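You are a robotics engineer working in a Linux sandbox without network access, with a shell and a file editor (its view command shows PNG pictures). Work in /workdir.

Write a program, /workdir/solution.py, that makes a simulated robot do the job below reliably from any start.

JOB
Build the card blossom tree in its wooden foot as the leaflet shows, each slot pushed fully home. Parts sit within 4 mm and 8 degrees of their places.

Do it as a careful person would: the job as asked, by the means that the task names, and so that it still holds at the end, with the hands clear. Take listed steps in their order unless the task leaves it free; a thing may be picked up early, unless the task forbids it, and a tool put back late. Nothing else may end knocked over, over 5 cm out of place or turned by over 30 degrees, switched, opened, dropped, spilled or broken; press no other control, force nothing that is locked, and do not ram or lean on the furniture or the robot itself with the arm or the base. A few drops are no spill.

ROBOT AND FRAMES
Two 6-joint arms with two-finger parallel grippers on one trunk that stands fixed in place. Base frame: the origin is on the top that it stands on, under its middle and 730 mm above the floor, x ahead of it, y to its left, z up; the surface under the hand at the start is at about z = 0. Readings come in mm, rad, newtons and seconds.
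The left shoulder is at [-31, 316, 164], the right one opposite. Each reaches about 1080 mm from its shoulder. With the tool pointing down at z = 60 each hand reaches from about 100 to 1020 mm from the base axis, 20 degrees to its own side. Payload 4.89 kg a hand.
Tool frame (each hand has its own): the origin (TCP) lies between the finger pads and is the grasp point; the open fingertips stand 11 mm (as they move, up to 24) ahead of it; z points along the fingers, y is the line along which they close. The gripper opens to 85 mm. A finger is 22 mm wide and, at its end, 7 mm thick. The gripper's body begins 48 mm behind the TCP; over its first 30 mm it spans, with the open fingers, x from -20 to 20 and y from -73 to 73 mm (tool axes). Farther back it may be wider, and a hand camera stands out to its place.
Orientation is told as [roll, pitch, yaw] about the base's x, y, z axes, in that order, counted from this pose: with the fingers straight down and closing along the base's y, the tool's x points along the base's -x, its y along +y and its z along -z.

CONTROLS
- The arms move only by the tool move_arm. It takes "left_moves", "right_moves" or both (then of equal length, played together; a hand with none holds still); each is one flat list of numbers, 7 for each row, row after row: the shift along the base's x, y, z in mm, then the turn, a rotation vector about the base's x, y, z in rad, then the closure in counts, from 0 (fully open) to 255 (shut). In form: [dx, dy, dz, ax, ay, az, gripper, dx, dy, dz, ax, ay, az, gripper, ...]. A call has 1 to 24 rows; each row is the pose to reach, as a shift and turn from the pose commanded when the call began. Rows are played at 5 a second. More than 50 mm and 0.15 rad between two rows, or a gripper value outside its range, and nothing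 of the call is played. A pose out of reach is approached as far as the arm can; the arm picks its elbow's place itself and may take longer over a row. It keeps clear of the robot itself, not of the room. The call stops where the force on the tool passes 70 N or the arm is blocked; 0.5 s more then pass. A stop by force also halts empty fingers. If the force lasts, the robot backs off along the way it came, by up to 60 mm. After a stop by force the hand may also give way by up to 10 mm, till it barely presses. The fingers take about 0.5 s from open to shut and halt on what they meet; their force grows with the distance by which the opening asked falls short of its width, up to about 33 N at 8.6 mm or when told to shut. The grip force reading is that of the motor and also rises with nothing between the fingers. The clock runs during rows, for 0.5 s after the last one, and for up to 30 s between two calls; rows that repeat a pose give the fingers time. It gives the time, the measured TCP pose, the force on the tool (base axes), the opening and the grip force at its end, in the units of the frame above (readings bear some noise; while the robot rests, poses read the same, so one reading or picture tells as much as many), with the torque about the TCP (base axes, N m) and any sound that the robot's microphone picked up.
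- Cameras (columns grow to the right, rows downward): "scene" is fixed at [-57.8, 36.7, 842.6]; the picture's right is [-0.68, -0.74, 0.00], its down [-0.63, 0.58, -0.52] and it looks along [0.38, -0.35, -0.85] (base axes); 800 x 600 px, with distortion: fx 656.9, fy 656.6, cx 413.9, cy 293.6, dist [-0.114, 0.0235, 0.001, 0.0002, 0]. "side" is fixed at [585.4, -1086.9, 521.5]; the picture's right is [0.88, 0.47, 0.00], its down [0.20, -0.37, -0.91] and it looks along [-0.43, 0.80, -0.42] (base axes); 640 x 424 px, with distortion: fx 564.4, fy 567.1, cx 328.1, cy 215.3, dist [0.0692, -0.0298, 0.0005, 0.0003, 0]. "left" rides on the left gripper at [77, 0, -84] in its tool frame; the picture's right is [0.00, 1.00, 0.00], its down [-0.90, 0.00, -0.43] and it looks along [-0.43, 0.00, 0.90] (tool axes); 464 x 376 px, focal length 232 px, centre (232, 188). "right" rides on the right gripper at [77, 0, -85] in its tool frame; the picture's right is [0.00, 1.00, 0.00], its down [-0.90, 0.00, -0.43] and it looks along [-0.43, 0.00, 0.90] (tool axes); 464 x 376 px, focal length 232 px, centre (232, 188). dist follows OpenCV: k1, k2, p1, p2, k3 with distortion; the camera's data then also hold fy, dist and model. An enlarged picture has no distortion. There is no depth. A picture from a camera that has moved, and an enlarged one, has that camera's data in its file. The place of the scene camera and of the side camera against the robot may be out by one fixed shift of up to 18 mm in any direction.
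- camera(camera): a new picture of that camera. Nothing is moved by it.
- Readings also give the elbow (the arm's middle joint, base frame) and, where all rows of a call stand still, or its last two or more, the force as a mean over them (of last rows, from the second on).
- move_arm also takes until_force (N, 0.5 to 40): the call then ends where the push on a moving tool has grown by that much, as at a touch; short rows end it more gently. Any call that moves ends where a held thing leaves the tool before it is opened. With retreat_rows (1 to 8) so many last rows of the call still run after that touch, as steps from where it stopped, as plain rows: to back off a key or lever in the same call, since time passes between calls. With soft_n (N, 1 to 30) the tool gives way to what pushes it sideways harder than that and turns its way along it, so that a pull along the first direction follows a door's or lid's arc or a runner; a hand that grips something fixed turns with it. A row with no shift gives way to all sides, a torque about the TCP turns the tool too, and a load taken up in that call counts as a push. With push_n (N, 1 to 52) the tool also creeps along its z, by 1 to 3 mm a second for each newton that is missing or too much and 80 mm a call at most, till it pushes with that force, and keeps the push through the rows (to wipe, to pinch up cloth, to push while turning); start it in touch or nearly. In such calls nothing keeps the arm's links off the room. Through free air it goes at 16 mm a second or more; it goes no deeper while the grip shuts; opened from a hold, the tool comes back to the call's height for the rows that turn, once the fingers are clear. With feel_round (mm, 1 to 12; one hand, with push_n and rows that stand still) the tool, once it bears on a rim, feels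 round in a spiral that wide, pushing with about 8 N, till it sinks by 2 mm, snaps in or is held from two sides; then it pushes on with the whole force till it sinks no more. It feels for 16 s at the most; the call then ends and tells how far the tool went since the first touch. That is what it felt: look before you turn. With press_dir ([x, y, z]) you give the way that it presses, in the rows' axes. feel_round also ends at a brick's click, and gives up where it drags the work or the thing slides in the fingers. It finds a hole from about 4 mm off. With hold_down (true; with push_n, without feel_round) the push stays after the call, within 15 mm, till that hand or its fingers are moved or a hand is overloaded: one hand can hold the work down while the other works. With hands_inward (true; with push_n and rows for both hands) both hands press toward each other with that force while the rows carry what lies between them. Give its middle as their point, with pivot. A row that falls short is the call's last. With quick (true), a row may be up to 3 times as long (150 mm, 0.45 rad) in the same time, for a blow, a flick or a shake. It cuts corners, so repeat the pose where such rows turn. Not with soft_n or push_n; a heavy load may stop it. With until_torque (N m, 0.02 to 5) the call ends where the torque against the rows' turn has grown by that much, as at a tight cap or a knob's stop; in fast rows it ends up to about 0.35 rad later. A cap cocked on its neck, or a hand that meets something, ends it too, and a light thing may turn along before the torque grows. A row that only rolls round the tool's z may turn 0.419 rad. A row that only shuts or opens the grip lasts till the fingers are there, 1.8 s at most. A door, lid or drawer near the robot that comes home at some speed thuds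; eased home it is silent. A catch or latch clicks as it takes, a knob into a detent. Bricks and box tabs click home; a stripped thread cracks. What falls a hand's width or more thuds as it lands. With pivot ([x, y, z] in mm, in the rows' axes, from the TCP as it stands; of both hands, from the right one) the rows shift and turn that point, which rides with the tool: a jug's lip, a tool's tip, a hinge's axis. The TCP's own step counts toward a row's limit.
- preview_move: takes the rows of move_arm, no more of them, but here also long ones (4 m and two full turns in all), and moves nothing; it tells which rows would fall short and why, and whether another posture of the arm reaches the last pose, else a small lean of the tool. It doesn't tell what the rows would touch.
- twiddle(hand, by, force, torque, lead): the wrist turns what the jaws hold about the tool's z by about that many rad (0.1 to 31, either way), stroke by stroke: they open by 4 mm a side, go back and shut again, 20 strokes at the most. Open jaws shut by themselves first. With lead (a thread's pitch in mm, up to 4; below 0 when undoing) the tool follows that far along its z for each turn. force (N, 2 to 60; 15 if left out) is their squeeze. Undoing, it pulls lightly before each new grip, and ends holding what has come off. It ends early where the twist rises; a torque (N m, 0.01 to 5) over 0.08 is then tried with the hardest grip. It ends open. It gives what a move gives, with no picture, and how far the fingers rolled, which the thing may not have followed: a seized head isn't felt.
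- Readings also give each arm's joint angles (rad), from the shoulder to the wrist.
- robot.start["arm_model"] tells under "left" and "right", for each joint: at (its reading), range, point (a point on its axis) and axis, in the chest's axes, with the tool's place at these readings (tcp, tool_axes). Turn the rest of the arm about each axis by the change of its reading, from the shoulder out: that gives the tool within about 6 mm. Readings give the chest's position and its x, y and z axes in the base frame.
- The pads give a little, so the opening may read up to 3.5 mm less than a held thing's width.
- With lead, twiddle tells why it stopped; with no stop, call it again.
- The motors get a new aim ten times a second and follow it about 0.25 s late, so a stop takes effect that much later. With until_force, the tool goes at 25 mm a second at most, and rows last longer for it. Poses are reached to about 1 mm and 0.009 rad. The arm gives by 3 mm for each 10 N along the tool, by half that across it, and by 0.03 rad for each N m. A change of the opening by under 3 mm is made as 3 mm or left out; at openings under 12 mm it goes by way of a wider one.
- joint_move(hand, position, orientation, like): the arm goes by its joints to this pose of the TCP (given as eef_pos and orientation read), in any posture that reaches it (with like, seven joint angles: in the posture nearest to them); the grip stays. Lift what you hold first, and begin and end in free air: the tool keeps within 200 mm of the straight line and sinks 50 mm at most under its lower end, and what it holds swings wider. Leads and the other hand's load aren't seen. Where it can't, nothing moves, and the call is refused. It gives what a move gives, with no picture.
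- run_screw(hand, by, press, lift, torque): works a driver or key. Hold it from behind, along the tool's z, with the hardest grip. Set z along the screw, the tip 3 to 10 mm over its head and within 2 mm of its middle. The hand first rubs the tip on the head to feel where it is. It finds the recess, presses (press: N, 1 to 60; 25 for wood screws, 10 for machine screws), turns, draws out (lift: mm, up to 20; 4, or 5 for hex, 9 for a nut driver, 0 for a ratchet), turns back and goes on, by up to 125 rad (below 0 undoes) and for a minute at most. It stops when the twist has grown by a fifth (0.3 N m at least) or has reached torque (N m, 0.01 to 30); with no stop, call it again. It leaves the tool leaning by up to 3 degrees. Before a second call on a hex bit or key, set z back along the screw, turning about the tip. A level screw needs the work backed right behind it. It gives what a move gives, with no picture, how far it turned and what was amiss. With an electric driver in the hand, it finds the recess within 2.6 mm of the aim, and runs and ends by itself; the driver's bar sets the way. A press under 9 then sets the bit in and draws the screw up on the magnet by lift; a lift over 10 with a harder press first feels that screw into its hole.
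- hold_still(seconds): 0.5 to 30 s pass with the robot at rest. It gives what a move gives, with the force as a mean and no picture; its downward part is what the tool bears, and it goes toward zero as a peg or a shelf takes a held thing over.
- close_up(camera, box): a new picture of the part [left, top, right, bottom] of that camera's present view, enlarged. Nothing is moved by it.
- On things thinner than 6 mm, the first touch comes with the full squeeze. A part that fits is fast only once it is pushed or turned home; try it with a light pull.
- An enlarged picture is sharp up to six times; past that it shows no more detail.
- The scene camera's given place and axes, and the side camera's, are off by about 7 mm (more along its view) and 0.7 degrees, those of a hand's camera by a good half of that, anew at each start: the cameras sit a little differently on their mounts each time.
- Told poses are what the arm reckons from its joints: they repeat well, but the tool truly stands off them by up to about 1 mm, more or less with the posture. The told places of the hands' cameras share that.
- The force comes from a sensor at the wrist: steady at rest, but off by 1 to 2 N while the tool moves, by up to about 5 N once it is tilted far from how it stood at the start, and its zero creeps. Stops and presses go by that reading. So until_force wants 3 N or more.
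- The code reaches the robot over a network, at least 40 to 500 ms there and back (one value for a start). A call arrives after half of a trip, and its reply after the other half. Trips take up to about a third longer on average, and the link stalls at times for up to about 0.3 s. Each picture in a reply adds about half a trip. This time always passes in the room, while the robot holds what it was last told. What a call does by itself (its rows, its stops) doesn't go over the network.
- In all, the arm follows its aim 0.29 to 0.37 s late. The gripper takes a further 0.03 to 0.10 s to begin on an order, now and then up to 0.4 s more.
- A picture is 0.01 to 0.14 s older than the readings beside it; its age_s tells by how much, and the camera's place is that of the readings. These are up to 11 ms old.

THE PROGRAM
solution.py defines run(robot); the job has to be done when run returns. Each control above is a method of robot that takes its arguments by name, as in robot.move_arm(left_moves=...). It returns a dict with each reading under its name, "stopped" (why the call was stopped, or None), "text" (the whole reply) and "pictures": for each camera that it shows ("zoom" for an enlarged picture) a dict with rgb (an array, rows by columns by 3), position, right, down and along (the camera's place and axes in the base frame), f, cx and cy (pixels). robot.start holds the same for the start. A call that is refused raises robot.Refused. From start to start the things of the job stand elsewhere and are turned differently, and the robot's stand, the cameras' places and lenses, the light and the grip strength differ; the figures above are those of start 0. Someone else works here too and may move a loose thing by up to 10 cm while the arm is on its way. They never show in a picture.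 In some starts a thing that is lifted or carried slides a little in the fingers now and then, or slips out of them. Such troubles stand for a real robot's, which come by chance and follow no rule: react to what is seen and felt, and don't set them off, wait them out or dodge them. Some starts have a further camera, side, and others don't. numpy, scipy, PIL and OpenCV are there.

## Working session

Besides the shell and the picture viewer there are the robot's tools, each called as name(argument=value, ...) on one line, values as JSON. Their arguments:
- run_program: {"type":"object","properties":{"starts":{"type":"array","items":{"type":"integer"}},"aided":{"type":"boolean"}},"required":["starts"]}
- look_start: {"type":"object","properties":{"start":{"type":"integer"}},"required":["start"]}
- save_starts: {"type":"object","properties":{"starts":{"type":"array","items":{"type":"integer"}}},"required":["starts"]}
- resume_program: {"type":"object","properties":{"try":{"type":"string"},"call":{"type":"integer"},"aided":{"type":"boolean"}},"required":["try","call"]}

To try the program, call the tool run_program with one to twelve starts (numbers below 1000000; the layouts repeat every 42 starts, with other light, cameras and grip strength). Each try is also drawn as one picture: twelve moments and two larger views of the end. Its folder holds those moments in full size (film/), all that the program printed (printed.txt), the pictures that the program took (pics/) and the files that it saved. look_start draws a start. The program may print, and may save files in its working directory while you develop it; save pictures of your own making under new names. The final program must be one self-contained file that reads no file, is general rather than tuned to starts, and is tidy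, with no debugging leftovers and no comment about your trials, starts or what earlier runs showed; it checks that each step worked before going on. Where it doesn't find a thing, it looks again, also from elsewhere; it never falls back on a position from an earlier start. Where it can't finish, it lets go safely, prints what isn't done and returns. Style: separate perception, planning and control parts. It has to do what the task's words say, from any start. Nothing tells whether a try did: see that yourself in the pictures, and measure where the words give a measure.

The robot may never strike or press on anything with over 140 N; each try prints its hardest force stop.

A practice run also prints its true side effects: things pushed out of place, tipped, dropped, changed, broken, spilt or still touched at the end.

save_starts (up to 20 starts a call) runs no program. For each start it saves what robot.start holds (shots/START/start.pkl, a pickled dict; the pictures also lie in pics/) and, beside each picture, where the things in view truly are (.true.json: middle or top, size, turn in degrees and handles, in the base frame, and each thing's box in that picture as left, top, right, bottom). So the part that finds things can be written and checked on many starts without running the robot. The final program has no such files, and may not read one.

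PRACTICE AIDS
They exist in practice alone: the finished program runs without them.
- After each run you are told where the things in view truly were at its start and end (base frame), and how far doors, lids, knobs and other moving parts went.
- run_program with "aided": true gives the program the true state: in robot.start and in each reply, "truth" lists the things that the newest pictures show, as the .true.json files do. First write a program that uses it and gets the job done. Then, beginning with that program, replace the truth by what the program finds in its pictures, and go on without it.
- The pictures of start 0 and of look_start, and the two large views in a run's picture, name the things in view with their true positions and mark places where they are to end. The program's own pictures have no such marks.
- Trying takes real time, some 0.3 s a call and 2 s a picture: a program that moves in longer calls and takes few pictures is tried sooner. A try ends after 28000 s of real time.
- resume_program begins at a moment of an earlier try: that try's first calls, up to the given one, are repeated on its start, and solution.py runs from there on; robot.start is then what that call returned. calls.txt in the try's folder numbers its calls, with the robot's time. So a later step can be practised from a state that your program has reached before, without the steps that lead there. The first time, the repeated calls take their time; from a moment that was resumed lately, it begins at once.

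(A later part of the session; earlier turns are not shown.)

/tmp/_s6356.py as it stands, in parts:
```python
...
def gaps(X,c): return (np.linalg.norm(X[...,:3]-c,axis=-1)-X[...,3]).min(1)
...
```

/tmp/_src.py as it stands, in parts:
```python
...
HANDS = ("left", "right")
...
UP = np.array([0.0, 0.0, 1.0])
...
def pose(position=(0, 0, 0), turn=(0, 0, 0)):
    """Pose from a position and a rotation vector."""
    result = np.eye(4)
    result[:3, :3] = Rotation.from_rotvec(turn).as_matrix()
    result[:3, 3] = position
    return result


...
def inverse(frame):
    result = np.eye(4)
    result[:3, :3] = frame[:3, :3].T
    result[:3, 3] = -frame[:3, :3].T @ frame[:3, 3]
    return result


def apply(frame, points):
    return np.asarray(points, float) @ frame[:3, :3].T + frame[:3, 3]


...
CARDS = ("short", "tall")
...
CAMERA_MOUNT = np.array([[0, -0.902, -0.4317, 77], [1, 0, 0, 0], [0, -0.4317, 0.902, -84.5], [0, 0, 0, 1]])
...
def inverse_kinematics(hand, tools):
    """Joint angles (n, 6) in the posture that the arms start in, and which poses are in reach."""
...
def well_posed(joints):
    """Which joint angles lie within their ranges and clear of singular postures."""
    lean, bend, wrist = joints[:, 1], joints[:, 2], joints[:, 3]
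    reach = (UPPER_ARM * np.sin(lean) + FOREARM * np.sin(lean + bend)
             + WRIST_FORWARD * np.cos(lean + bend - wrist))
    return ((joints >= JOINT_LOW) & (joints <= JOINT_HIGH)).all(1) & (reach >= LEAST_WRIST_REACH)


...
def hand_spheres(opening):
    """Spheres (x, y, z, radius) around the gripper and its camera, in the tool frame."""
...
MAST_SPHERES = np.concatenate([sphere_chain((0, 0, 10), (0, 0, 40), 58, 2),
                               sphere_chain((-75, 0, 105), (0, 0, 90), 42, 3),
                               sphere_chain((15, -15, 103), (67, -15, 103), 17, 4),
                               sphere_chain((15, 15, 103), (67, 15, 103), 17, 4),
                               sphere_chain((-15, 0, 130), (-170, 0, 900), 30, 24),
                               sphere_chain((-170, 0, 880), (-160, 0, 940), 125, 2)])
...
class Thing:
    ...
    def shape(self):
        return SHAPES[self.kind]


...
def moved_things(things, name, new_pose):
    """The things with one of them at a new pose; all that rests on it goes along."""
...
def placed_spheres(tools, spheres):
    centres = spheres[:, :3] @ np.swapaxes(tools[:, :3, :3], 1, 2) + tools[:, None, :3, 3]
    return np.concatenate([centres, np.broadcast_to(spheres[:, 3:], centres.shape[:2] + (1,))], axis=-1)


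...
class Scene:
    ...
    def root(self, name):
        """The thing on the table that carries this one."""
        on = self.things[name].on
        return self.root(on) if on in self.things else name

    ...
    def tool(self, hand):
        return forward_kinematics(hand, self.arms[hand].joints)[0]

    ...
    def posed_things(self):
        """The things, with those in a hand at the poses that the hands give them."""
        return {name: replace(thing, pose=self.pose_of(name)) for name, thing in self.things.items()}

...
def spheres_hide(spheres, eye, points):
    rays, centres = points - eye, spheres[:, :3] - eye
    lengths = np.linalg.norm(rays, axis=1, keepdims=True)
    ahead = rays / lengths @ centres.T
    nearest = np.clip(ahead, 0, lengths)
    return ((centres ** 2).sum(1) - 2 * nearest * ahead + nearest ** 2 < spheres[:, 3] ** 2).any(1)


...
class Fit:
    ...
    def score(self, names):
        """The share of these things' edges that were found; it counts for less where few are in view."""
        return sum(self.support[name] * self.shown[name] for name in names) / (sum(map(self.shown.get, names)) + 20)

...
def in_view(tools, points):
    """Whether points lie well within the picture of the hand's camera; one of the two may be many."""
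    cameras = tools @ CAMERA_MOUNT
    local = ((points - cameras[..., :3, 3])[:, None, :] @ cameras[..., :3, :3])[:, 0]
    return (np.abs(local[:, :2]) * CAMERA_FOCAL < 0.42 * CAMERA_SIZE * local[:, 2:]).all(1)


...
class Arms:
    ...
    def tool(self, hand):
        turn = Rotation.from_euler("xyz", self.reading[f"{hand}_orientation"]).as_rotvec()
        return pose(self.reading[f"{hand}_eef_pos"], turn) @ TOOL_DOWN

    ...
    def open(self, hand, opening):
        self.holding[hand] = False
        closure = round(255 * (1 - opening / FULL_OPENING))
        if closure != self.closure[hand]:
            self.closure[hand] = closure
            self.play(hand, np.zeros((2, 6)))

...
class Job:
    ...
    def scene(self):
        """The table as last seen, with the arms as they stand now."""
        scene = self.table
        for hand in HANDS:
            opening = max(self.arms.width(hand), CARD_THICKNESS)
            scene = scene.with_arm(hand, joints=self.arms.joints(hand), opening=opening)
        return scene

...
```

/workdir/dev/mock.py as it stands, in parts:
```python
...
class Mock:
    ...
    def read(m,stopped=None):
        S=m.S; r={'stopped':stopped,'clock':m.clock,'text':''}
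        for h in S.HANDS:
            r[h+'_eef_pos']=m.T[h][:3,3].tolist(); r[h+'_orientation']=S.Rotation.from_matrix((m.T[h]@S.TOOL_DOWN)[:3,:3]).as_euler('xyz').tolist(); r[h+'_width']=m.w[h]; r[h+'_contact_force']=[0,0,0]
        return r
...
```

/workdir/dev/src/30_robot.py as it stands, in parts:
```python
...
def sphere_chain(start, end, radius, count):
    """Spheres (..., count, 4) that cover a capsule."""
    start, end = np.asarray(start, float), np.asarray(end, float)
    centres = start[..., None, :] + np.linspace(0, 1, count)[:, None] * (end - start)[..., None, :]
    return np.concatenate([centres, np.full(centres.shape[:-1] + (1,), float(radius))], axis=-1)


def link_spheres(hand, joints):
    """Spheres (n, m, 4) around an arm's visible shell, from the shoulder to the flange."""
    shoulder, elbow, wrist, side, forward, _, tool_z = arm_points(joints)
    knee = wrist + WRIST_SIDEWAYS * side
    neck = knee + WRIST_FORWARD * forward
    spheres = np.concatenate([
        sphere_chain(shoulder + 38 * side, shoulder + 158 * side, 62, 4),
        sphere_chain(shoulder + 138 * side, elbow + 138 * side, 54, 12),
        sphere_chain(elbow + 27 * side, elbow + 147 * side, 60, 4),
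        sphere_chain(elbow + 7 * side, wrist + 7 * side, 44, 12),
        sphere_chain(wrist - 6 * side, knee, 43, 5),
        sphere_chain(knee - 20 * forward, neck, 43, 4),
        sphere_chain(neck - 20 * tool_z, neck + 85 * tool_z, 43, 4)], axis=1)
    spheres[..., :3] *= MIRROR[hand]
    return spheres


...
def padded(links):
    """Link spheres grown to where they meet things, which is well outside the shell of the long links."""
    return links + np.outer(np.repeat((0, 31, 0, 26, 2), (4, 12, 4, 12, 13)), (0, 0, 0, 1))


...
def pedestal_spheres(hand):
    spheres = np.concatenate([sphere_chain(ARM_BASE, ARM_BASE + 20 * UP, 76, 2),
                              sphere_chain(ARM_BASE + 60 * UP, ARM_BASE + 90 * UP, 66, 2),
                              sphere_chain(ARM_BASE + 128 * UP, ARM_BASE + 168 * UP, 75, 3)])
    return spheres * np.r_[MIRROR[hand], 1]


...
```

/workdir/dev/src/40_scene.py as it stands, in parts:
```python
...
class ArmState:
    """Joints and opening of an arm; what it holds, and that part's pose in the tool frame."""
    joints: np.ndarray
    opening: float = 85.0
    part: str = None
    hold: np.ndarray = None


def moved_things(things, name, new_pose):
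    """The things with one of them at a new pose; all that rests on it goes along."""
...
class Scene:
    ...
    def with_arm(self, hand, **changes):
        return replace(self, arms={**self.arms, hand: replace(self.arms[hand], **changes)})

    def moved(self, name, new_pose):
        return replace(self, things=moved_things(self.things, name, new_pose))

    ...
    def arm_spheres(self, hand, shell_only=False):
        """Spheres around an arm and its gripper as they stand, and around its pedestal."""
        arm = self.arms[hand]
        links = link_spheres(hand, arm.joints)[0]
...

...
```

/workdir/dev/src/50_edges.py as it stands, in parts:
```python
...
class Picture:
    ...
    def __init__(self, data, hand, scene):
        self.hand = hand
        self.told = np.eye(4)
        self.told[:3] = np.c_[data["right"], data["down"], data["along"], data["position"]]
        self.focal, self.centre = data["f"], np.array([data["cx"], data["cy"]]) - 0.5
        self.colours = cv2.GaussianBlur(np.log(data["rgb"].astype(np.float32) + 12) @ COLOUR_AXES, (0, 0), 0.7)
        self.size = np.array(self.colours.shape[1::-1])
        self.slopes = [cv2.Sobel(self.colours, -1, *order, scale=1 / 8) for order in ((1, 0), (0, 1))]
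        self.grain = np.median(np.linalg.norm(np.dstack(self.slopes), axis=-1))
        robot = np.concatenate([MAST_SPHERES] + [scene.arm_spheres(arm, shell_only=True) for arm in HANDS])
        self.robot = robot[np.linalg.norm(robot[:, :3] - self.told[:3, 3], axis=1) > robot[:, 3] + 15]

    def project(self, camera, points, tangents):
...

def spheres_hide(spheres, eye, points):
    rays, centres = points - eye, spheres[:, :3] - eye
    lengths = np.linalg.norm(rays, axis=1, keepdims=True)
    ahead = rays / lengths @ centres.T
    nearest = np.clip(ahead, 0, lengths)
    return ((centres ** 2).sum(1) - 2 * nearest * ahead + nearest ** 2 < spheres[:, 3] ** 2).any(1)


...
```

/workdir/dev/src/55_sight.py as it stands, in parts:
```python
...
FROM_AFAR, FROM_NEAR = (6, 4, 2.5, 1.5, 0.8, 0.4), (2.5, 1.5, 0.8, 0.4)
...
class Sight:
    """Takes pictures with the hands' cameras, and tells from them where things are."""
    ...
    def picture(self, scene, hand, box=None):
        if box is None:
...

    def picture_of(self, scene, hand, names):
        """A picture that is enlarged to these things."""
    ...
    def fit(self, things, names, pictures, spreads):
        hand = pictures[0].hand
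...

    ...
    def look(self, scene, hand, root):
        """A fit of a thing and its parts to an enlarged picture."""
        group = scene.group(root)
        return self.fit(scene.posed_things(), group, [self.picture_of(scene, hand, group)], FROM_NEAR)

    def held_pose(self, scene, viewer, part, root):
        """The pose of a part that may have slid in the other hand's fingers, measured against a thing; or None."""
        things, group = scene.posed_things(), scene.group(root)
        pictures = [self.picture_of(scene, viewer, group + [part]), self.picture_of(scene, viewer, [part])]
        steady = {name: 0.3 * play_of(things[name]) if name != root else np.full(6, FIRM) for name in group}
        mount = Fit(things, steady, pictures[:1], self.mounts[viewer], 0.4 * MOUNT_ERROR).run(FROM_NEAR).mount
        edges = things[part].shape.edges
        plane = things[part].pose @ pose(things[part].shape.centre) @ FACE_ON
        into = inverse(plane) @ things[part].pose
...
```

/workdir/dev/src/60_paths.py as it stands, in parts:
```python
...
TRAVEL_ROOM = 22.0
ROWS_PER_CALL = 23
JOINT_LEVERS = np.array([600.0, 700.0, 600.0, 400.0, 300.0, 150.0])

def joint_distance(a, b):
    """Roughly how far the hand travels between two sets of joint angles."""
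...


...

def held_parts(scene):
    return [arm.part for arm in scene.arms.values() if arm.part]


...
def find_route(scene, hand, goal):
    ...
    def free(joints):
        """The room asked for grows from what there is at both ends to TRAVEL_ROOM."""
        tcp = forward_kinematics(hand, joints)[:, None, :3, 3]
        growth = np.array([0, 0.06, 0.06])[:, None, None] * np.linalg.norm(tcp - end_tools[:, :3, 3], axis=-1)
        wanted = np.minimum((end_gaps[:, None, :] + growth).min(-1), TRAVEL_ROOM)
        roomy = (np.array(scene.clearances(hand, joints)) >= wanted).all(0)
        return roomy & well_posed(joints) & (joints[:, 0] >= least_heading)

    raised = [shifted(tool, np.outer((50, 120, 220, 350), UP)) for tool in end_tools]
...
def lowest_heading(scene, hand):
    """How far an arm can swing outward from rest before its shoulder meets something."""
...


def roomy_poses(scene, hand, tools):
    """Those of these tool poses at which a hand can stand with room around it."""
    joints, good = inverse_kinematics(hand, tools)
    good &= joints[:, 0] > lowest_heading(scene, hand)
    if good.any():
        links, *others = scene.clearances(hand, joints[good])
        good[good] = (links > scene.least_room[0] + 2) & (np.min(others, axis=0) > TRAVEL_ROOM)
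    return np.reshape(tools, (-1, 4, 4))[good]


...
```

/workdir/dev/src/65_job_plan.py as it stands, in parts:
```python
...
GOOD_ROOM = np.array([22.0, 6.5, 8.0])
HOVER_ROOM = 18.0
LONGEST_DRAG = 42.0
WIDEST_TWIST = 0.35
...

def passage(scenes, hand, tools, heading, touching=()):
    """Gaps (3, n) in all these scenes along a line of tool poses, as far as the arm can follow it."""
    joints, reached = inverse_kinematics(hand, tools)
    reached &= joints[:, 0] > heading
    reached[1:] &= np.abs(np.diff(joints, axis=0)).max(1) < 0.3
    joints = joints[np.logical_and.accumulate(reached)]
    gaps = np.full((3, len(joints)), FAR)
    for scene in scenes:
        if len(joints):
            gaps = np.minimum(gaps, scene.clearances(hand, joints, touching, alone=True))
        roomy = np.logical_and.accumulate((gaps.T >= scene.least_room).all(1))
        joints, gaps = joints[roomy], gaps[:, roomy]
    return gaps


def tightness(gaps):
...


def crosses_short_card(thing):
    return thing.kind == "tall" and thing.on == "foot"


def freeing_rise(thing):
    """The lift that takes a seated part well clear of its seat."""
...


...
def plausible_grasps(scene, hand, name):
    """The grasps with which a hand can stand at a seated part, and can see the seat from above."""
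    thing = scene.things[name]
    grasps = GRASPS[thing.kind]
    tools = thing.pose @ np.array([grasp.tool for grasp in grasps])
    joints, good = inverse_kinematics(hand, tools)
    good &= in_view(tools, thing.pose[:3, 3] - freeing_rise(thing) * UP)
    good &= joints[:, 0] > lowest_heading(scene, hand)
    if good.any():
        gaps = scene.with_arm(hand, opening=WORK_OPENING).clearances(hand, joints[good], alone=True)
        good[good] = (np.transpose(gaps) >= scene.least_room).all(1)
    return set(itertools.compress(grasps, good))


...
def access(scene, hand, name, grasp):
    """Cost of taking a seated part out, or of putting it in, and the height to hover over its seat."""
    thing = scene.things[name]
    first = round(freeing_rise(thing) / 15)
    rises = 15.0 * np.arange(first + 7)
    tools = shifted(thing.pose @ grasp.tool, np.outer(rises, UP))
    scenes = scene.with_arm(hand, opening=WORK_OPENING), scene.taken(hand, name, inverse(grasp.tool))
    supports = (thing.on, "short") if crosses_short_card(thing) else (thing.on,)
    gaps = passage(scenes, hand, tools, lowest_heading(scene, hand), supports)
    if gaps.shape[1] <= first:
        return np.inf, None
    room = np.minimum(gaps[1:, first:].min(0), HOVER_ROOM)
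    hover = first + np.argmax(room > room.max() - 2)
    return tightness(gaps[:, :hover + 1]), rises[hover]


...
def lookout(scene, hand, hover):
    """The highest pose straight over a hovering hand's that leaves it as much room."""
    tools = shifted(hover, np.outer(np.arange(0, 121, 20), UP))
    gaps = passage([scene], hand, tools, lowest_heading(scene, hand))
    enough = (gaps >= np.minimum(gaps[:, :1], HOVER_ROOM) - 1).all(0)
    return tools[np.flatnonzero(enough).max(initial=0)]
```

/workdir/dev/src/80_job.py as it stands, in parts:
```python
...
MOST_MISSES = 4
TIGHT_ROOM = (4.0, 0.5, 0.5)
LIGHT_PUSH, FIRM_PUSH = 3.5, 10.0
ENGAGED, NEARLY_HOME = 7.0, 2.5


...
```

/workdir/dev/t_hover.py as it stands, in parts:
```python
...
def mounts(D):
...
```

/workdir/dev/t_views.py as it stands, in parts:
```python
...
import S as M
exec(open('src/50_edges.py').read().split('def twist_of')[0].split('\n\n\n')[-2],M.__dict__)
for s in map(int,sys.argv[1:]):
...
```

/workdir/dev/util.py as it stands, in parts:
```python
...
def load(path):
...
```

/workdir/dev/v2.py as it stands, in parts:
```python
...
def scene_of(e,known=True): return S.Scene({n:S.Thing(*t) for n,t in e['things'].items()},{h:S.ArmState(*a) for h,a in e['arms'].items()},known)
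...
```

resume_program(try="027_start119", call=77)

```text
start 119: the program ran to its end; ended at 304 s after 42 calls; force stops 0; side effects: trunk tall is still touched; picture: runs/029_start119/film.png
truly, at the start (base frame, mm): tree foot middle [219.0, -260.0, 16.0], turned -5.0 degrees; short trunk card middle [186.0, -575.0, 93.0], turned -62.0 degrees; tall trunk card middle [248.0, -542.0, 113.0], turned -62.0 degrees; blossom disc middle [152.0, -114.0, 35.0], turned -82.0 degrees; blossom disc middle [189.0, -108.0, 35.0], turned -82.0 degrees; blossom disc middle [227.0, -103.0, 35.0], turned -82.0 degrees; blossom disc middle [265.0, -97.0, 35.0], turned -82.0 degrees; blossom disc middle [302.0, -92.0, 35.0], turned -82.0 degrees; blossom disc middle [116.0, -4.0, 35.0], turned -81.0 degrees; blossom disc middle [154.0, 2.0, 35.0], turned -81.0 degrees; blossom disc middle [191.0, 8.0, 35.0], turned -81.0 degrees; blossom disc middle [229.0, 14.0, 35.0], turned -81.0 degrees; leaflet middle [510.0, -276.0, 133.0], turned -83.0 degrees; middle post middle [325.0, 142.0, 72.0], turned 90.0 degrees; blossom rack middle [227.0, -103.0, 12.0], turned -82.0 degrees
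truly, at the end (base frame, mm): tree foot middle [219.0, -260.0, 16.0], turned -5.0 degrees; short trunk card middle [185.0, -575.0, 93.0], turned -62.0 degrees; tall trunk card middle [264.0, -238.0, 190.0], turned -168.0 degrees; blossom disc middle [152.0, -114.0, 35.0], turned -82.0 degrees; blossom disc middle [189.0, -108.0, 35.0], turned -82.0 degrees; blossom disc middle [227.0, -103.0, 35.0], turned -82.0 degrees; blossom disc middle [265.0, -97.0, 35.0], turned -82.0 degrees; blossom disc middle [302.0, -92.0, 35.0], turned -82.0 degrees; blossom disc middle [116.0, -4.0, 35.0], turned -81.0 degrees; blossom disc middle [154.0, 2.0, 35.0], turned -81.0 degrees; blossom disc middle [191.0, 8.0, 35.0], turned -81.0 degrees; blossom disc middle [229.0, 14.0, 35.0], turned -81.0 degrees; leaflet middle [510.0, -276.0, 133.0], turned -83.0 degrees; blossom rack middle [227.0, -103.0, 12.0], turned -82.0 degrees; blossom rack middle [173.0, 5.0, 12.0], turned -81.0 degrees; trunk stand middle [216.0, -559.0, 15.0], turned -62.0 degrees
z 164 lat 30.0 ahead 78.0 dz -1.0 r 77.9 True ['the right upper arm leant on something, up to 4 N'] [0.6, 0.8, -0.5] 2.9
z 164 lat 54.0 ahead 69.0 dz 1.0 r 69.5 True [] [-0.2, 1.3, -0.9] 3.2
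z 164 lat 75.0 ahead 55.0 dz -0.0 r 55.1 True [] [0.6, 0.5, -0.4] 3.2
z 164 lat 94.0 ahead 68.0 dz 0.0 r 68.3 True [] [-0.1, 0.1, -0.1] 3.2
z 135 lat 56.0 ahead 52.0 dz -29.0 r 59.4 False [] [1.3, 1.3, -1.2] 3.2
z 195 lat 54.0 ahead 66.0 dz 32.0 r 72.9 True ['the right upper arm leant on something, up to 4 N'] [0.7, 0.6, 0.1] 2.9
z 135 lat 74.0 ahead 50.0 dz -29.0 r 57.9 False [] [-0.1, 0.4, -0.6] 2.9
z 164 lat 138.0 ahead 75.0 dz 1.0 r 74.8 True ['the right upper arm leant on something, up to 5 N'] [1.0, 0.6, -0.1] 2.9
```

```bash
cd /workdir/dev
python - <<'E'
def sub(f,a,b,n=1):
    s=open('src/'+f).read(); assert s.count(a)>=1,(f,a); open('src/'+f,'w').write(s.replace(a,b) if n==0 else s.replace(a,b,n))
sub('30_robot.py',"sphere_chain(shoulder + 38 * side, shoulder + 158 * side, 62, 4)","sphere_chain(shoulder + 20 * side, shoulder + 158 * side, 62, 4)")
sub('30_robot.py',"np.repeat((0, 31, 0, 26, 2), (4, 12, 4, 12, 13))","np.repeat((18, 0, 31, 0, 26, 2), (1, 3, 12, 4, 12, 13))")
sub('30_robot.py',"ARM_BASE + 168 * UP, 75, 3)","ARM_BASE + 168 * UP, 77, 3)")
sub('55_sight.py','''        """A fit of a thing and its parts to an enlarged picture."""
        group = scene.group(root)
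        return self.fit(scene.posed_things(), group, [self.picture_of(scene, hand, group)], FROM_NEAR)
''','''        """A fit of a thing and its parts to an enlarged picture.

        A card that is seen edge-on also matches one thickness aside, so other leans are tried as well.
        """
        group = scene.group(root)
        pictures = [self.picture_of(scene, hand, group)]
        best = self.fit(scene.posed_things(), group, pictures, FROM_NEAR)
        for card, lean in itertools.product([card for card in CARDS if card in group], (0.02, -0.02)):
            leaning = moved_things(best.things, card, best.things[card].pose @ pose(turn=(lean, 0, 0)))
            best = max(best, self.fit(leaning, group, pictures, FROM_NEAR[1:]), key=lambda fit: fit.score(group))
        return best
''')
E
cat > t_look.py <<'E'
import sys; sys.path.insert(0,'/workdir/dev'); from v2 import *
for run in sys.argv[1:]:
    L=log(run); rows=[]; t0=time.time()
    for e in L:
        if e.get('root')!='foot' or 'tall' not in e['fit']: continue
        sg=S.Sight(None); sg.calibrated=set(S.HANDS); sg.mounts[e['hand']]=e['mount']; P=pic(run,e); sg.picture_of=lambda *a:P
        sc=scene_of(e); f=sg.look(sc,e['hand'],'foot')
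        lean=lambda T:[S.apply(S.inverse(T['foot']@sc.things[c].seat)@T[c],(0,0,150))[1] for c in S.CARDS]
        rows.append((e['n'],*lean(e['fit']),*lean({n:t.pose for n,t in f.things.items()}),e['score'],f.score(sc.group('foot')),sum(f.shown.values())))
    R=np.array(rows); ch=np.abs(R[:,1:3]-R[:,3:5]).max(1)>0.7
    print(run,len(R),'s/look',round((time.time()-t0)/len(R),1),'step sd old',np.diff(R[:,1:3],axis=0).std(0),'new',np.diff(R[:,3:5],axis=0).std(0),'median',np.median(R[:,3:5],0),'min shown',R[:,7].min().round())
    for r in R[ch][:8]: print('    ',r)
E
export OMP_NUM_THREADS=1 OPENBLAS_NUM_THREADS=1; (python t_look.py 027_start124 027_start92 027_start106 > /tmp/l1.txt & python t_look.py 027_start104 027_start86 027_start111 > /tmp/l2.txt; wait); cat /tmp/l1.txt /tmp/l2.txt
```

```text
027_start124 33 s/look 0.8 step sd old [0.19 0.69] new [0.14 0.14] median [-0.06 -0.07] min shown 631.0
     [279.     0.05  -2.63   0.06  -0.24   0.64   0.69 631.07]
     [288.     0.2   -2.65   0.07  -0.08   0.65   0.69 732.56]
     [301.     0.27  -3.06   0.08  -0.08   0.65   0.68 688.71]
     [310.    -0.17  -3.08  -0.24  -0.45   0.64   0.68 722.29]
     [323.     0.03  -3.    -0.14  -0.39   0.66   0.69 684.51]
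     [332.     0.08  -2.63  -0.13  -0.01   0.65   0.68 732.4 ]
     [345.    -0.03  -2.53  -0.09  -0.02   0.66   0.69 684.81]
     [354.     0.18  -2.69  -0.01  -0.07   0.65   0.68 723.84]
027_start92 19 s/look 1.0 step sd old [0.15 0.2 ] new [0.15 0.2 ] median [0.15 0.04] min shown 485.0
027_start106 19 s/look 0.9 step sd old [0.75 0.13] new [0.3  0.13] median [-0.13  0.05] min shown 478.0
     [130.    -2.92  -0.01   0.01   0.03   0.6    0.64 478.15]
027_start104 19 s/look 0.8 step sd old [0.31 0.19] new [0.31 0.19] median [-0.11 -0.  ] min shown 634.0
027_start86 19 s/look 0.9 step sd old [0.21 0.16] new [0.19 0.16] median [ 0.2  -0.05] min shown 300.0
027_start111 19 s/look 0.8 step sd old [0.18 0.12] new [0.18 0.12] median [0.19 0.07] min shown 597.0
```

```bash
cd /workdir/dev; ./py <<'E' | cut -c1-250
R=[]
for run in sorted(glob.glob('/workdir/runs/027_*')):
    run=os.path.basename(run); L=pickle.load(open(f'/workdir/runs/{run}/log.pkl','rb'))
    for e in L:
        if 'score' not in e or 'approach' not in e['by']: continue
        sc=scene_of(e); h=e['hand']; T=sc.tool(h); root=e['root']; base=sc.things[root]
        eye=(T@S.CAMERA_MOUNT)[:3,3]; f=S.placed_spheres(T[None],S.hand_spheres(10.))[0]; f=f[np.linalg.norm(f[:,:3]-eye,axis=1)>f[:,3]+15]
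        p=S.apply(base.pose,base.shape.edges.points); seen=(S.in_view(T,p)&~S.spheres_hide(f,eye,p)).mean()
        R.append((root[:4],sc.arms[h].part and sc.arms[h].part[:4],round(float(seen),2),round(sum(e['shown'].values())),round(e['shown'][root]),round(float(e['score']),2),round(np.degrees(np.arcsin(T[2,0])))))
R.sort(key=lambda r:r[2]); print(len(R)); [print(r) for r in R[:22]]
print([r[2:] for r in R if r[1]=='tall'])
E
```

```text
157
('foot', 'tall', 0.29, 25, 9, 0.23, 45)
('foot', 'tall', 0.29, 27, 9, 0.27, 45)
('foot', 'tall', 0.29, 23, 8, 0.28, 45)
('foot', 'tall', 0.29, 27, 7, 0.31, 45)
('foot', 'tall', 0.3, 75, 8, 0.53, 44)
('foot', 'disc', 0.42, 597, 19, 0.7, 60)
('stan', None, 0.51, 241, 60, 0.51, 45)
('foot', 'tall', 0.58, 306, 42, 0.68, 45)
('rack', None, 0.59, 265, 103, 0.66, 60)
('foot', 'tall', 0.66, 187, 49, 0.57, 30)
('foot', 'shor', 0.7, 60, 60, 0.55, 30)
('foot', 'shor', 0.73, 84, 84, 0.61, -30)
('foot', 'shor', 0.73, 86, 86, 0.62, -30)
('foot', 'shor', 0.73, 86, 86, 0.62, -30)
('stan', None, 0.76, 647, 111, 0.69, -30)
('stan', None, 0.77, 643, 106, 0.67, -30)
('foot', 'tall', 0.77, 460, 94, 0.7, -15)
('stan', None, 0.77, 645, 106, 0.69, -30)
('foot', 'shor', 0.8, 64, 64, 0.57, 28)
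('stan', None, 0.81, 489, 56, 0.65, 30)
('stan', None, 0.83, 555, 69, 0.65, 30)
('stan', None, 0.83, 299, 104, 0.66, 30)
[(0.29, 25, 9, 0.23, 45), (0.29, 27, 9, 0.27, 45), (0.29, 23, 8, 0.28, 45), (0.29, 27, 7, 0.31, 45), (0.3, 75, 8, 0.53, 44), (0.58, 306, 42, 0.68, 45), (0.66, 187, 49, 0.57, 30), (0.77, 460, 94, 0.7, -15), (1.0, 442, 93, 0.66, 0), (1.0, 441, 90, 0.67
```

```bash
cd /workdir/dev; cat > ed.py <<'E'
def sub(f,a,b,n=1):
    p='/workdir/dev/src/'+f; s=open(p).read(); assert s.count(a)>=1,(f,a); assert n==0 or s.count(a)==1,('many',f,a); open(p,'w').write(s.replace(a,b))
E
python - <<'E'
from ed import sub
# hiding spheres ignore those around the eye
sub('50_edges.py','''        robot = np.concatenate([MAST_SPHERES] + [scene.arm_spheres(arm, shell_only=True) for arm in HANDS])
        self.robot = robot[np.linalg.norm(robot[:, :3] - self.told[:3, 3], axis=1) > robot[:, 3] + 15]
''','''        self.robot = np.concatenate([MAST_SPHERES] + [scene.arm_spheres(arm, shell_only=True) for arm in HANDS])
''')
sub('50_edges.py','''def spheres_hide(spheres, eye, points):
    rays,''','''def spheres_hide(spheres, eye, points):
    """Which points these spheres hide, apart from those around the eye itself."""
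    spheres = spheres[np.linalg.norm(spheres[:, :3] - eye, axis=1) > spheres[:, 3] + 15]
    rays,''')
# barred postures
sub('40_scene.py','''    """Joints and opening of an arm; what it holds, and that part's pose in the tool frame."""''','''    """Joints and opening of an arm; what it holds, and that part's pose in the tool frame.

    barred lists joint angles at which the arm was stopped; plans keep away from them.
    """''')
sub('40_scene.py','''    hold: np.ndarray = None

''','''    hold: np.ndarray = None
    barred: tuple = ()

''')
sub('40_scene.py','''    def moved(self, name, new_pose):''','''    def barring(self, hand, joints):
        return self.with_arm(hand, barred=self.arms[hand].barred + (joints,))

    def moved(self, name, new_pose):''')
sub('60_paths.py','''ROWS_PER_CALL = 23
''','''BARRED_REACH = 70.0
ROWS_PER_CALL = 23
''')
sub('60_paths.py','''def held_parts(scene):''','''def unbarred(arm, joints):
    return (joint_distance(joints[:, None], np.reshape(arm.barred, (-1, 6))) > BARRED_REACH).all(1)


def held_parts(scene):''')
sub('60_paths.py','''        return roomy & well_posed(joints) & (joints[:, 0] >= least_heading)
''','''        allowed = well_posed(joints) & unbarred(scene.arms[hand], joints)
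        leaving = joint_distance(joints, start) < np.where(well_posed(joints), BARRED_REACH, 30)
        return roomy & (allowed | leaving) & (joints[:, 0] >= least_heading)
''')
sub('60_paths.py','''def roomy_poses(scene, hand, tools):
    """Those of these tool poses at which a hand can stand with room around it."""
    joints, good = inverse_kinematics(hand, tools)
    good &= joints[:, 0] > lowest_heading(scene, hand)
''','''def postures(scene, hand, tools):
    """Joint angles for these tool poses, and which of them the arm can get to."""
    joints, reached = inverse_kinematics(hand, tools)
    return joints, reached & (joints[:, 0] > lowest_heading(scene, hand)) & unbarred(scene.arms[hand], joints)


def roomy_poses(scene, hand, tools):
    """Those of these tool poses at which a hand can stand with room around it."""
    joints, good = postures(scene, hand, tools)
''')
sub('65_job_plan.py','''def passage(scenes, hand, tools, heading, touching=()):
    """Gaps (3, n) in all these scenes along a line of tool poses, as far as the arm can follow it."""
    joints, reached = inverse_kinematics(hand, tools)
    reached &= joints[:, 0] > heading
    reached[1:] &= np.abs(np.diff(joints, axis=0)).max(1) < 0.3
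    joints = joints[np.logical_and.accumulate(reached)]
''','''def passage(scenes, hand, joints, reached, touching=()):
    """Gaps (3, n) in all these scenes along a line of joint angles, as far as the arm can follow it."""
    smooth = np.r_[True, np.abs(np.diff(joints, axis=0)).max(1) < 0.3]
    joints = joints[np.logical_and.accumulate(reached & smooth)]
''')
sub('65_job_plan.py','''def crosses_short_card(thing):''','''def blindness(scene, tool, root):
    """The cost of a pose from which the fingers hide much of a thing."""
    thing = scene.things[root]
    points, gripper = apply(thing.pose, thing.shape.edges.points), placed_spheres(tool[None], hand_spheres(10.0))[0]
    seen = in_view(tool, points) & ~spheres_hide(gripper, (tool @ CAMERA_MOUNT)[:3, 3], points)
    return 60 * max(0.55 - seen.mean(), 0)


def crosses_short_card(thing):''')
sub('65_job_plan.py','''    joints, good = inverse_kinematics(hand, tools)
    good &= in_view(tools, thing.pose[:3, 3] - freeing_rise(thing) * UP)
    good &= joints[:, 0] > lowest_heading(scene, hand)
''','''    joints, good = postures(scene, hand, tools)
    good &= in_view(tools, thing.pose[:3, 3] - freeing_rise(thing) * UP)
''')
sub('65_job_plan.py','''passage(scenes, hand, tools, lowest_heading(scene, hand), supports)''','''passage(scenes, hand, *postures(scene, hand, tools), supports)''')
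sub('65_job_plan.py','''    return tightness(gaps[:, :hover + 1]), rises[hover]
''','''    unseen = blindness(scene, tools[hover], thing.on) if thing.kind in CARDS else 0.0
    return tightness(gaps[:, :hover + 1]) + unseen, rises[hover]
''')
sub('65_job_plan.py','''    gaps = passage([scene], hand, tools, lowest_heading(scene, hand))
''','''    gaps = passage([replace(scene, least_room=TOUCHING_ROOM)], hand, *inverse_kinematics(hand, tools))
''')
sub('65_job_plan.py','''HOVER_ROOM = 18.0
''','''TIGHT_ROOM = (4.0, 0.5, 0.5)
TOUCHING_ROOM = (0.0, -5.0, -30.0)
HOVER_ROOM = 18.0
''')
sub('80_job.py','''TIGHT_ROOM = (4.0, 0.5, 0.5)
''','')
E
grep -n "lookout" src/*.py
```

```text
src/65_job_plan.py:423:def lookout(scene, hand, hover):
src/80_job.py:162:        self.go_to(hand, lookout(self.scene, hand, shifted(aim(), rise * UP)))
src/80_job.py:205:        home, highest = aim()[2, 3], lookout(self.scene, hand, self.arms.tool(hand))[2, 3]
src/80_job.py:285:                self.arms.go_to_height(hand, lookout(self.scene, hand, self.arms.tool(hand))[2, 3], 10.0)
```

```bash
cd /workdir && wc -l dev/src/*.py && cat dev/src/70_control.py
```

```text
   101 dev/src/10_geometry.py
   186 dev/src/20_kit.py
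   144 dev/src/30_robot.py
   194 dev/src/40_scene.py
   265 dev/src/50_edges.py
   175 dev/src/55_sight.py
   195 dev/src/60_paths.py
   428 dev/src/65_job_plan.py
   138 dev/src/70_control.py
   353 dev/src/80_job.py
  2179 total


# ======================================================================================
# Control: arms and grippers
# ======================================================================================

FULL_OPENING = 85.0
LEAST_HELD_WIDTH = 1.0
SLOW_ZONE = 28.0
OVERTRAVEL = 4.0


class Slipped(Trouble):
    """The part is no longer between the fingers."""


class Bumped(Trouble):
    """An arm met something where the way should have been free."""


class Arms:
    """Moves the arms and grippers, and keeps the latest readings."""

    def __init__(self, robot):
        self.robot = robot
        self.reading = robot.start
        self.closure = dict.fromkeys(HANDS, 0)
        self.holding = dict.fromkeys(HANDS, False)

    def tool(self, hand):
        turn = Rotation.from_euler("xyz", self.reading[f"{hand}_orientation"]).as_rotvec()
        return pose(self.reading[f"{hand}_eef_pos"], turn) @ TOOL_DOWN

    def joints(self, hand):
        return inverse_kinematics(hand, self.tool(hand))[0][0]

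    def width(self, hand):
        return self.reading[f"{hand}_width"]

    def height(self, hand):
        return self.reading[f"{hand}_eef_pos"][2]

    def leaning(self):
        return "leant on" in self.reading["text"]

    def check_grips(self):
        for hand in HANDS:
            if self.holding[hand] and self.width(hand) < LEAST_HELD_WIDTH:
                self.holding[hand] = False
                raise Slipped(f"the part slipped out of the {hand} hand")

    def pause(self):
        """Lets the arms come to rest."""
        self.reading = self.robot.hold_still(seconds=0.5)
        self.check_grips()

    def play(self, hand, rows, until_force=None):
        """Plays rows of a shift and a turn in one call. Tells whether it ended early at a touch."""
        aim = self.tool(hand)[:3, 3] + rows[-1][:3]
        moves = np.c_[rows, np.full(len(rows), self.closure[hand])].ravel().tolist()
        guard = {"until_force": until_force} if until_force else {}
        was_leaning = self.leaning()
        try:
            self.reading = self.robot.move_arm(**{f"{hand}_moves": moves}, **guard)
        except self.robot.Refused as refusal:
            raise Trouble(f"a move was refused: {refusal}") from refusal
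        self.check_grips()
        stopped = self.reading["stopped"]
        if stopped and guard and "as much as was asked" in stopped:
            return True
        if stopped:
            raise Bumped(f"the {hand} arm was stopped: {stopped}")
        if self.leaning() and not was_leaning:
            raise Bumped(f"the {hand} arm touched something")
        if np.linalg.norm(self.tool(hand)[:3, 3] - aim) > 20:
            raise Trouble(f"the {hand} arm fell short of its aim")
        return False

    def follow(self, hand, tools, until_force=None):
        """Moves the tool through these poses in one call."""
        origin = self.tool(hand)
        rows = [np.r_[tool[:3, 3] - origin[:3, 3], turn_between(origin, tool)] for tool in tools]
        return self.play(hand, rows, until_force)

    def slide(self, hand, target, stride, until_force=None):
        """Moves the tool to a pose in a straight line."""
        origin = self.tool(hand)
        distance, angle = gap(origin, target)
        count = int(max(distance, 200 * angle) / stride) + 1
        tools = [blend(origin, target, (row + 1) / count) for row in range(count)]
        return any(self.follow(hand, tools[first:first + ROWS_PER_CALL], until_force)
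                   for first in range(0, count, ROWS_PER_CALL))

    def shift(self, hand, way, stride, until_force=None):
        """Shifts the tool and leaves its aim alone in all other respects, so that an exact alignment is kept."""
        count = int(np.linalg.norm(way) / stride) + 1
        calls = np.array_split(np.tile(np.r_[way, 0, 0, 0] / count, (count, 1)), (count - 1) // ROWS_PER_CALL + 1)
        return any(self.play(hand, np.cumsum(steps, axis=0), until_force) for steps in calls)

    def go_to_height(self, hand, height, stride, until_force=None):
        return self.shift(hand, (height - self.height(hand)) * UP, stride, until_force)

    def push_down(self, hand, home, force):
        """Lowers the tool a little past a height, or until it is stopped twice at the same place."""
        if not self.go_to_height(hand, home + SLOW_ZONE, 3.0, force):
            self.go_to_height(hand, home - OVERTRAVEL, 1.45, force)
        stop = np.inf
        while home + 1.5 < self.height(hand) < stop - 1.5:
            stop = self.height(hand)
            self.shift(hand, 3 * UP, 3.0)
            self.go_to_height(hand, home - OVERTRAVEL, 1.45, force)

    def align(self, hand, target, point):
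        """Brings the tool to a pose close by, and a point of its frame as exactly over its place as the motors allow."""
        self.slide(hand, target, 5.0)
        for _ in range(4):
            self.pause()
            error = (apply(target, point) - apply(self.tool(hand), point)) * (1, 1, 0)
            if np.linalg.norm(error) < 0.6:
                break
            self.shift(hand, error, 5.0)
        distance, angle = gap(self.tool(hand), target)
        if distance > 4 or angle > 0.025:
            raise Trouble(f"the {hand} arm cannot line its hand up")

    def open(self, hand, opening):
        self.holding[hand] = False
        closure = round(255 * (1 - opening / FULL_OPENING))
        if closure != self.closure[hand]:
            self.closure[hand] = closure
            self.play(hand, np.zeros((2, 6)))

    def grip(self, hand):
        """Shuts the fingers. Tells whether they hold something as thick as a card."""
        self.open(hand, 0.0)
        self.pause()
        self.holding[hand] = LEAST_HELD_WIDTH < self.width(hand) < CARD_THICKNESS + 1.5
        return self.holding[hand]
```

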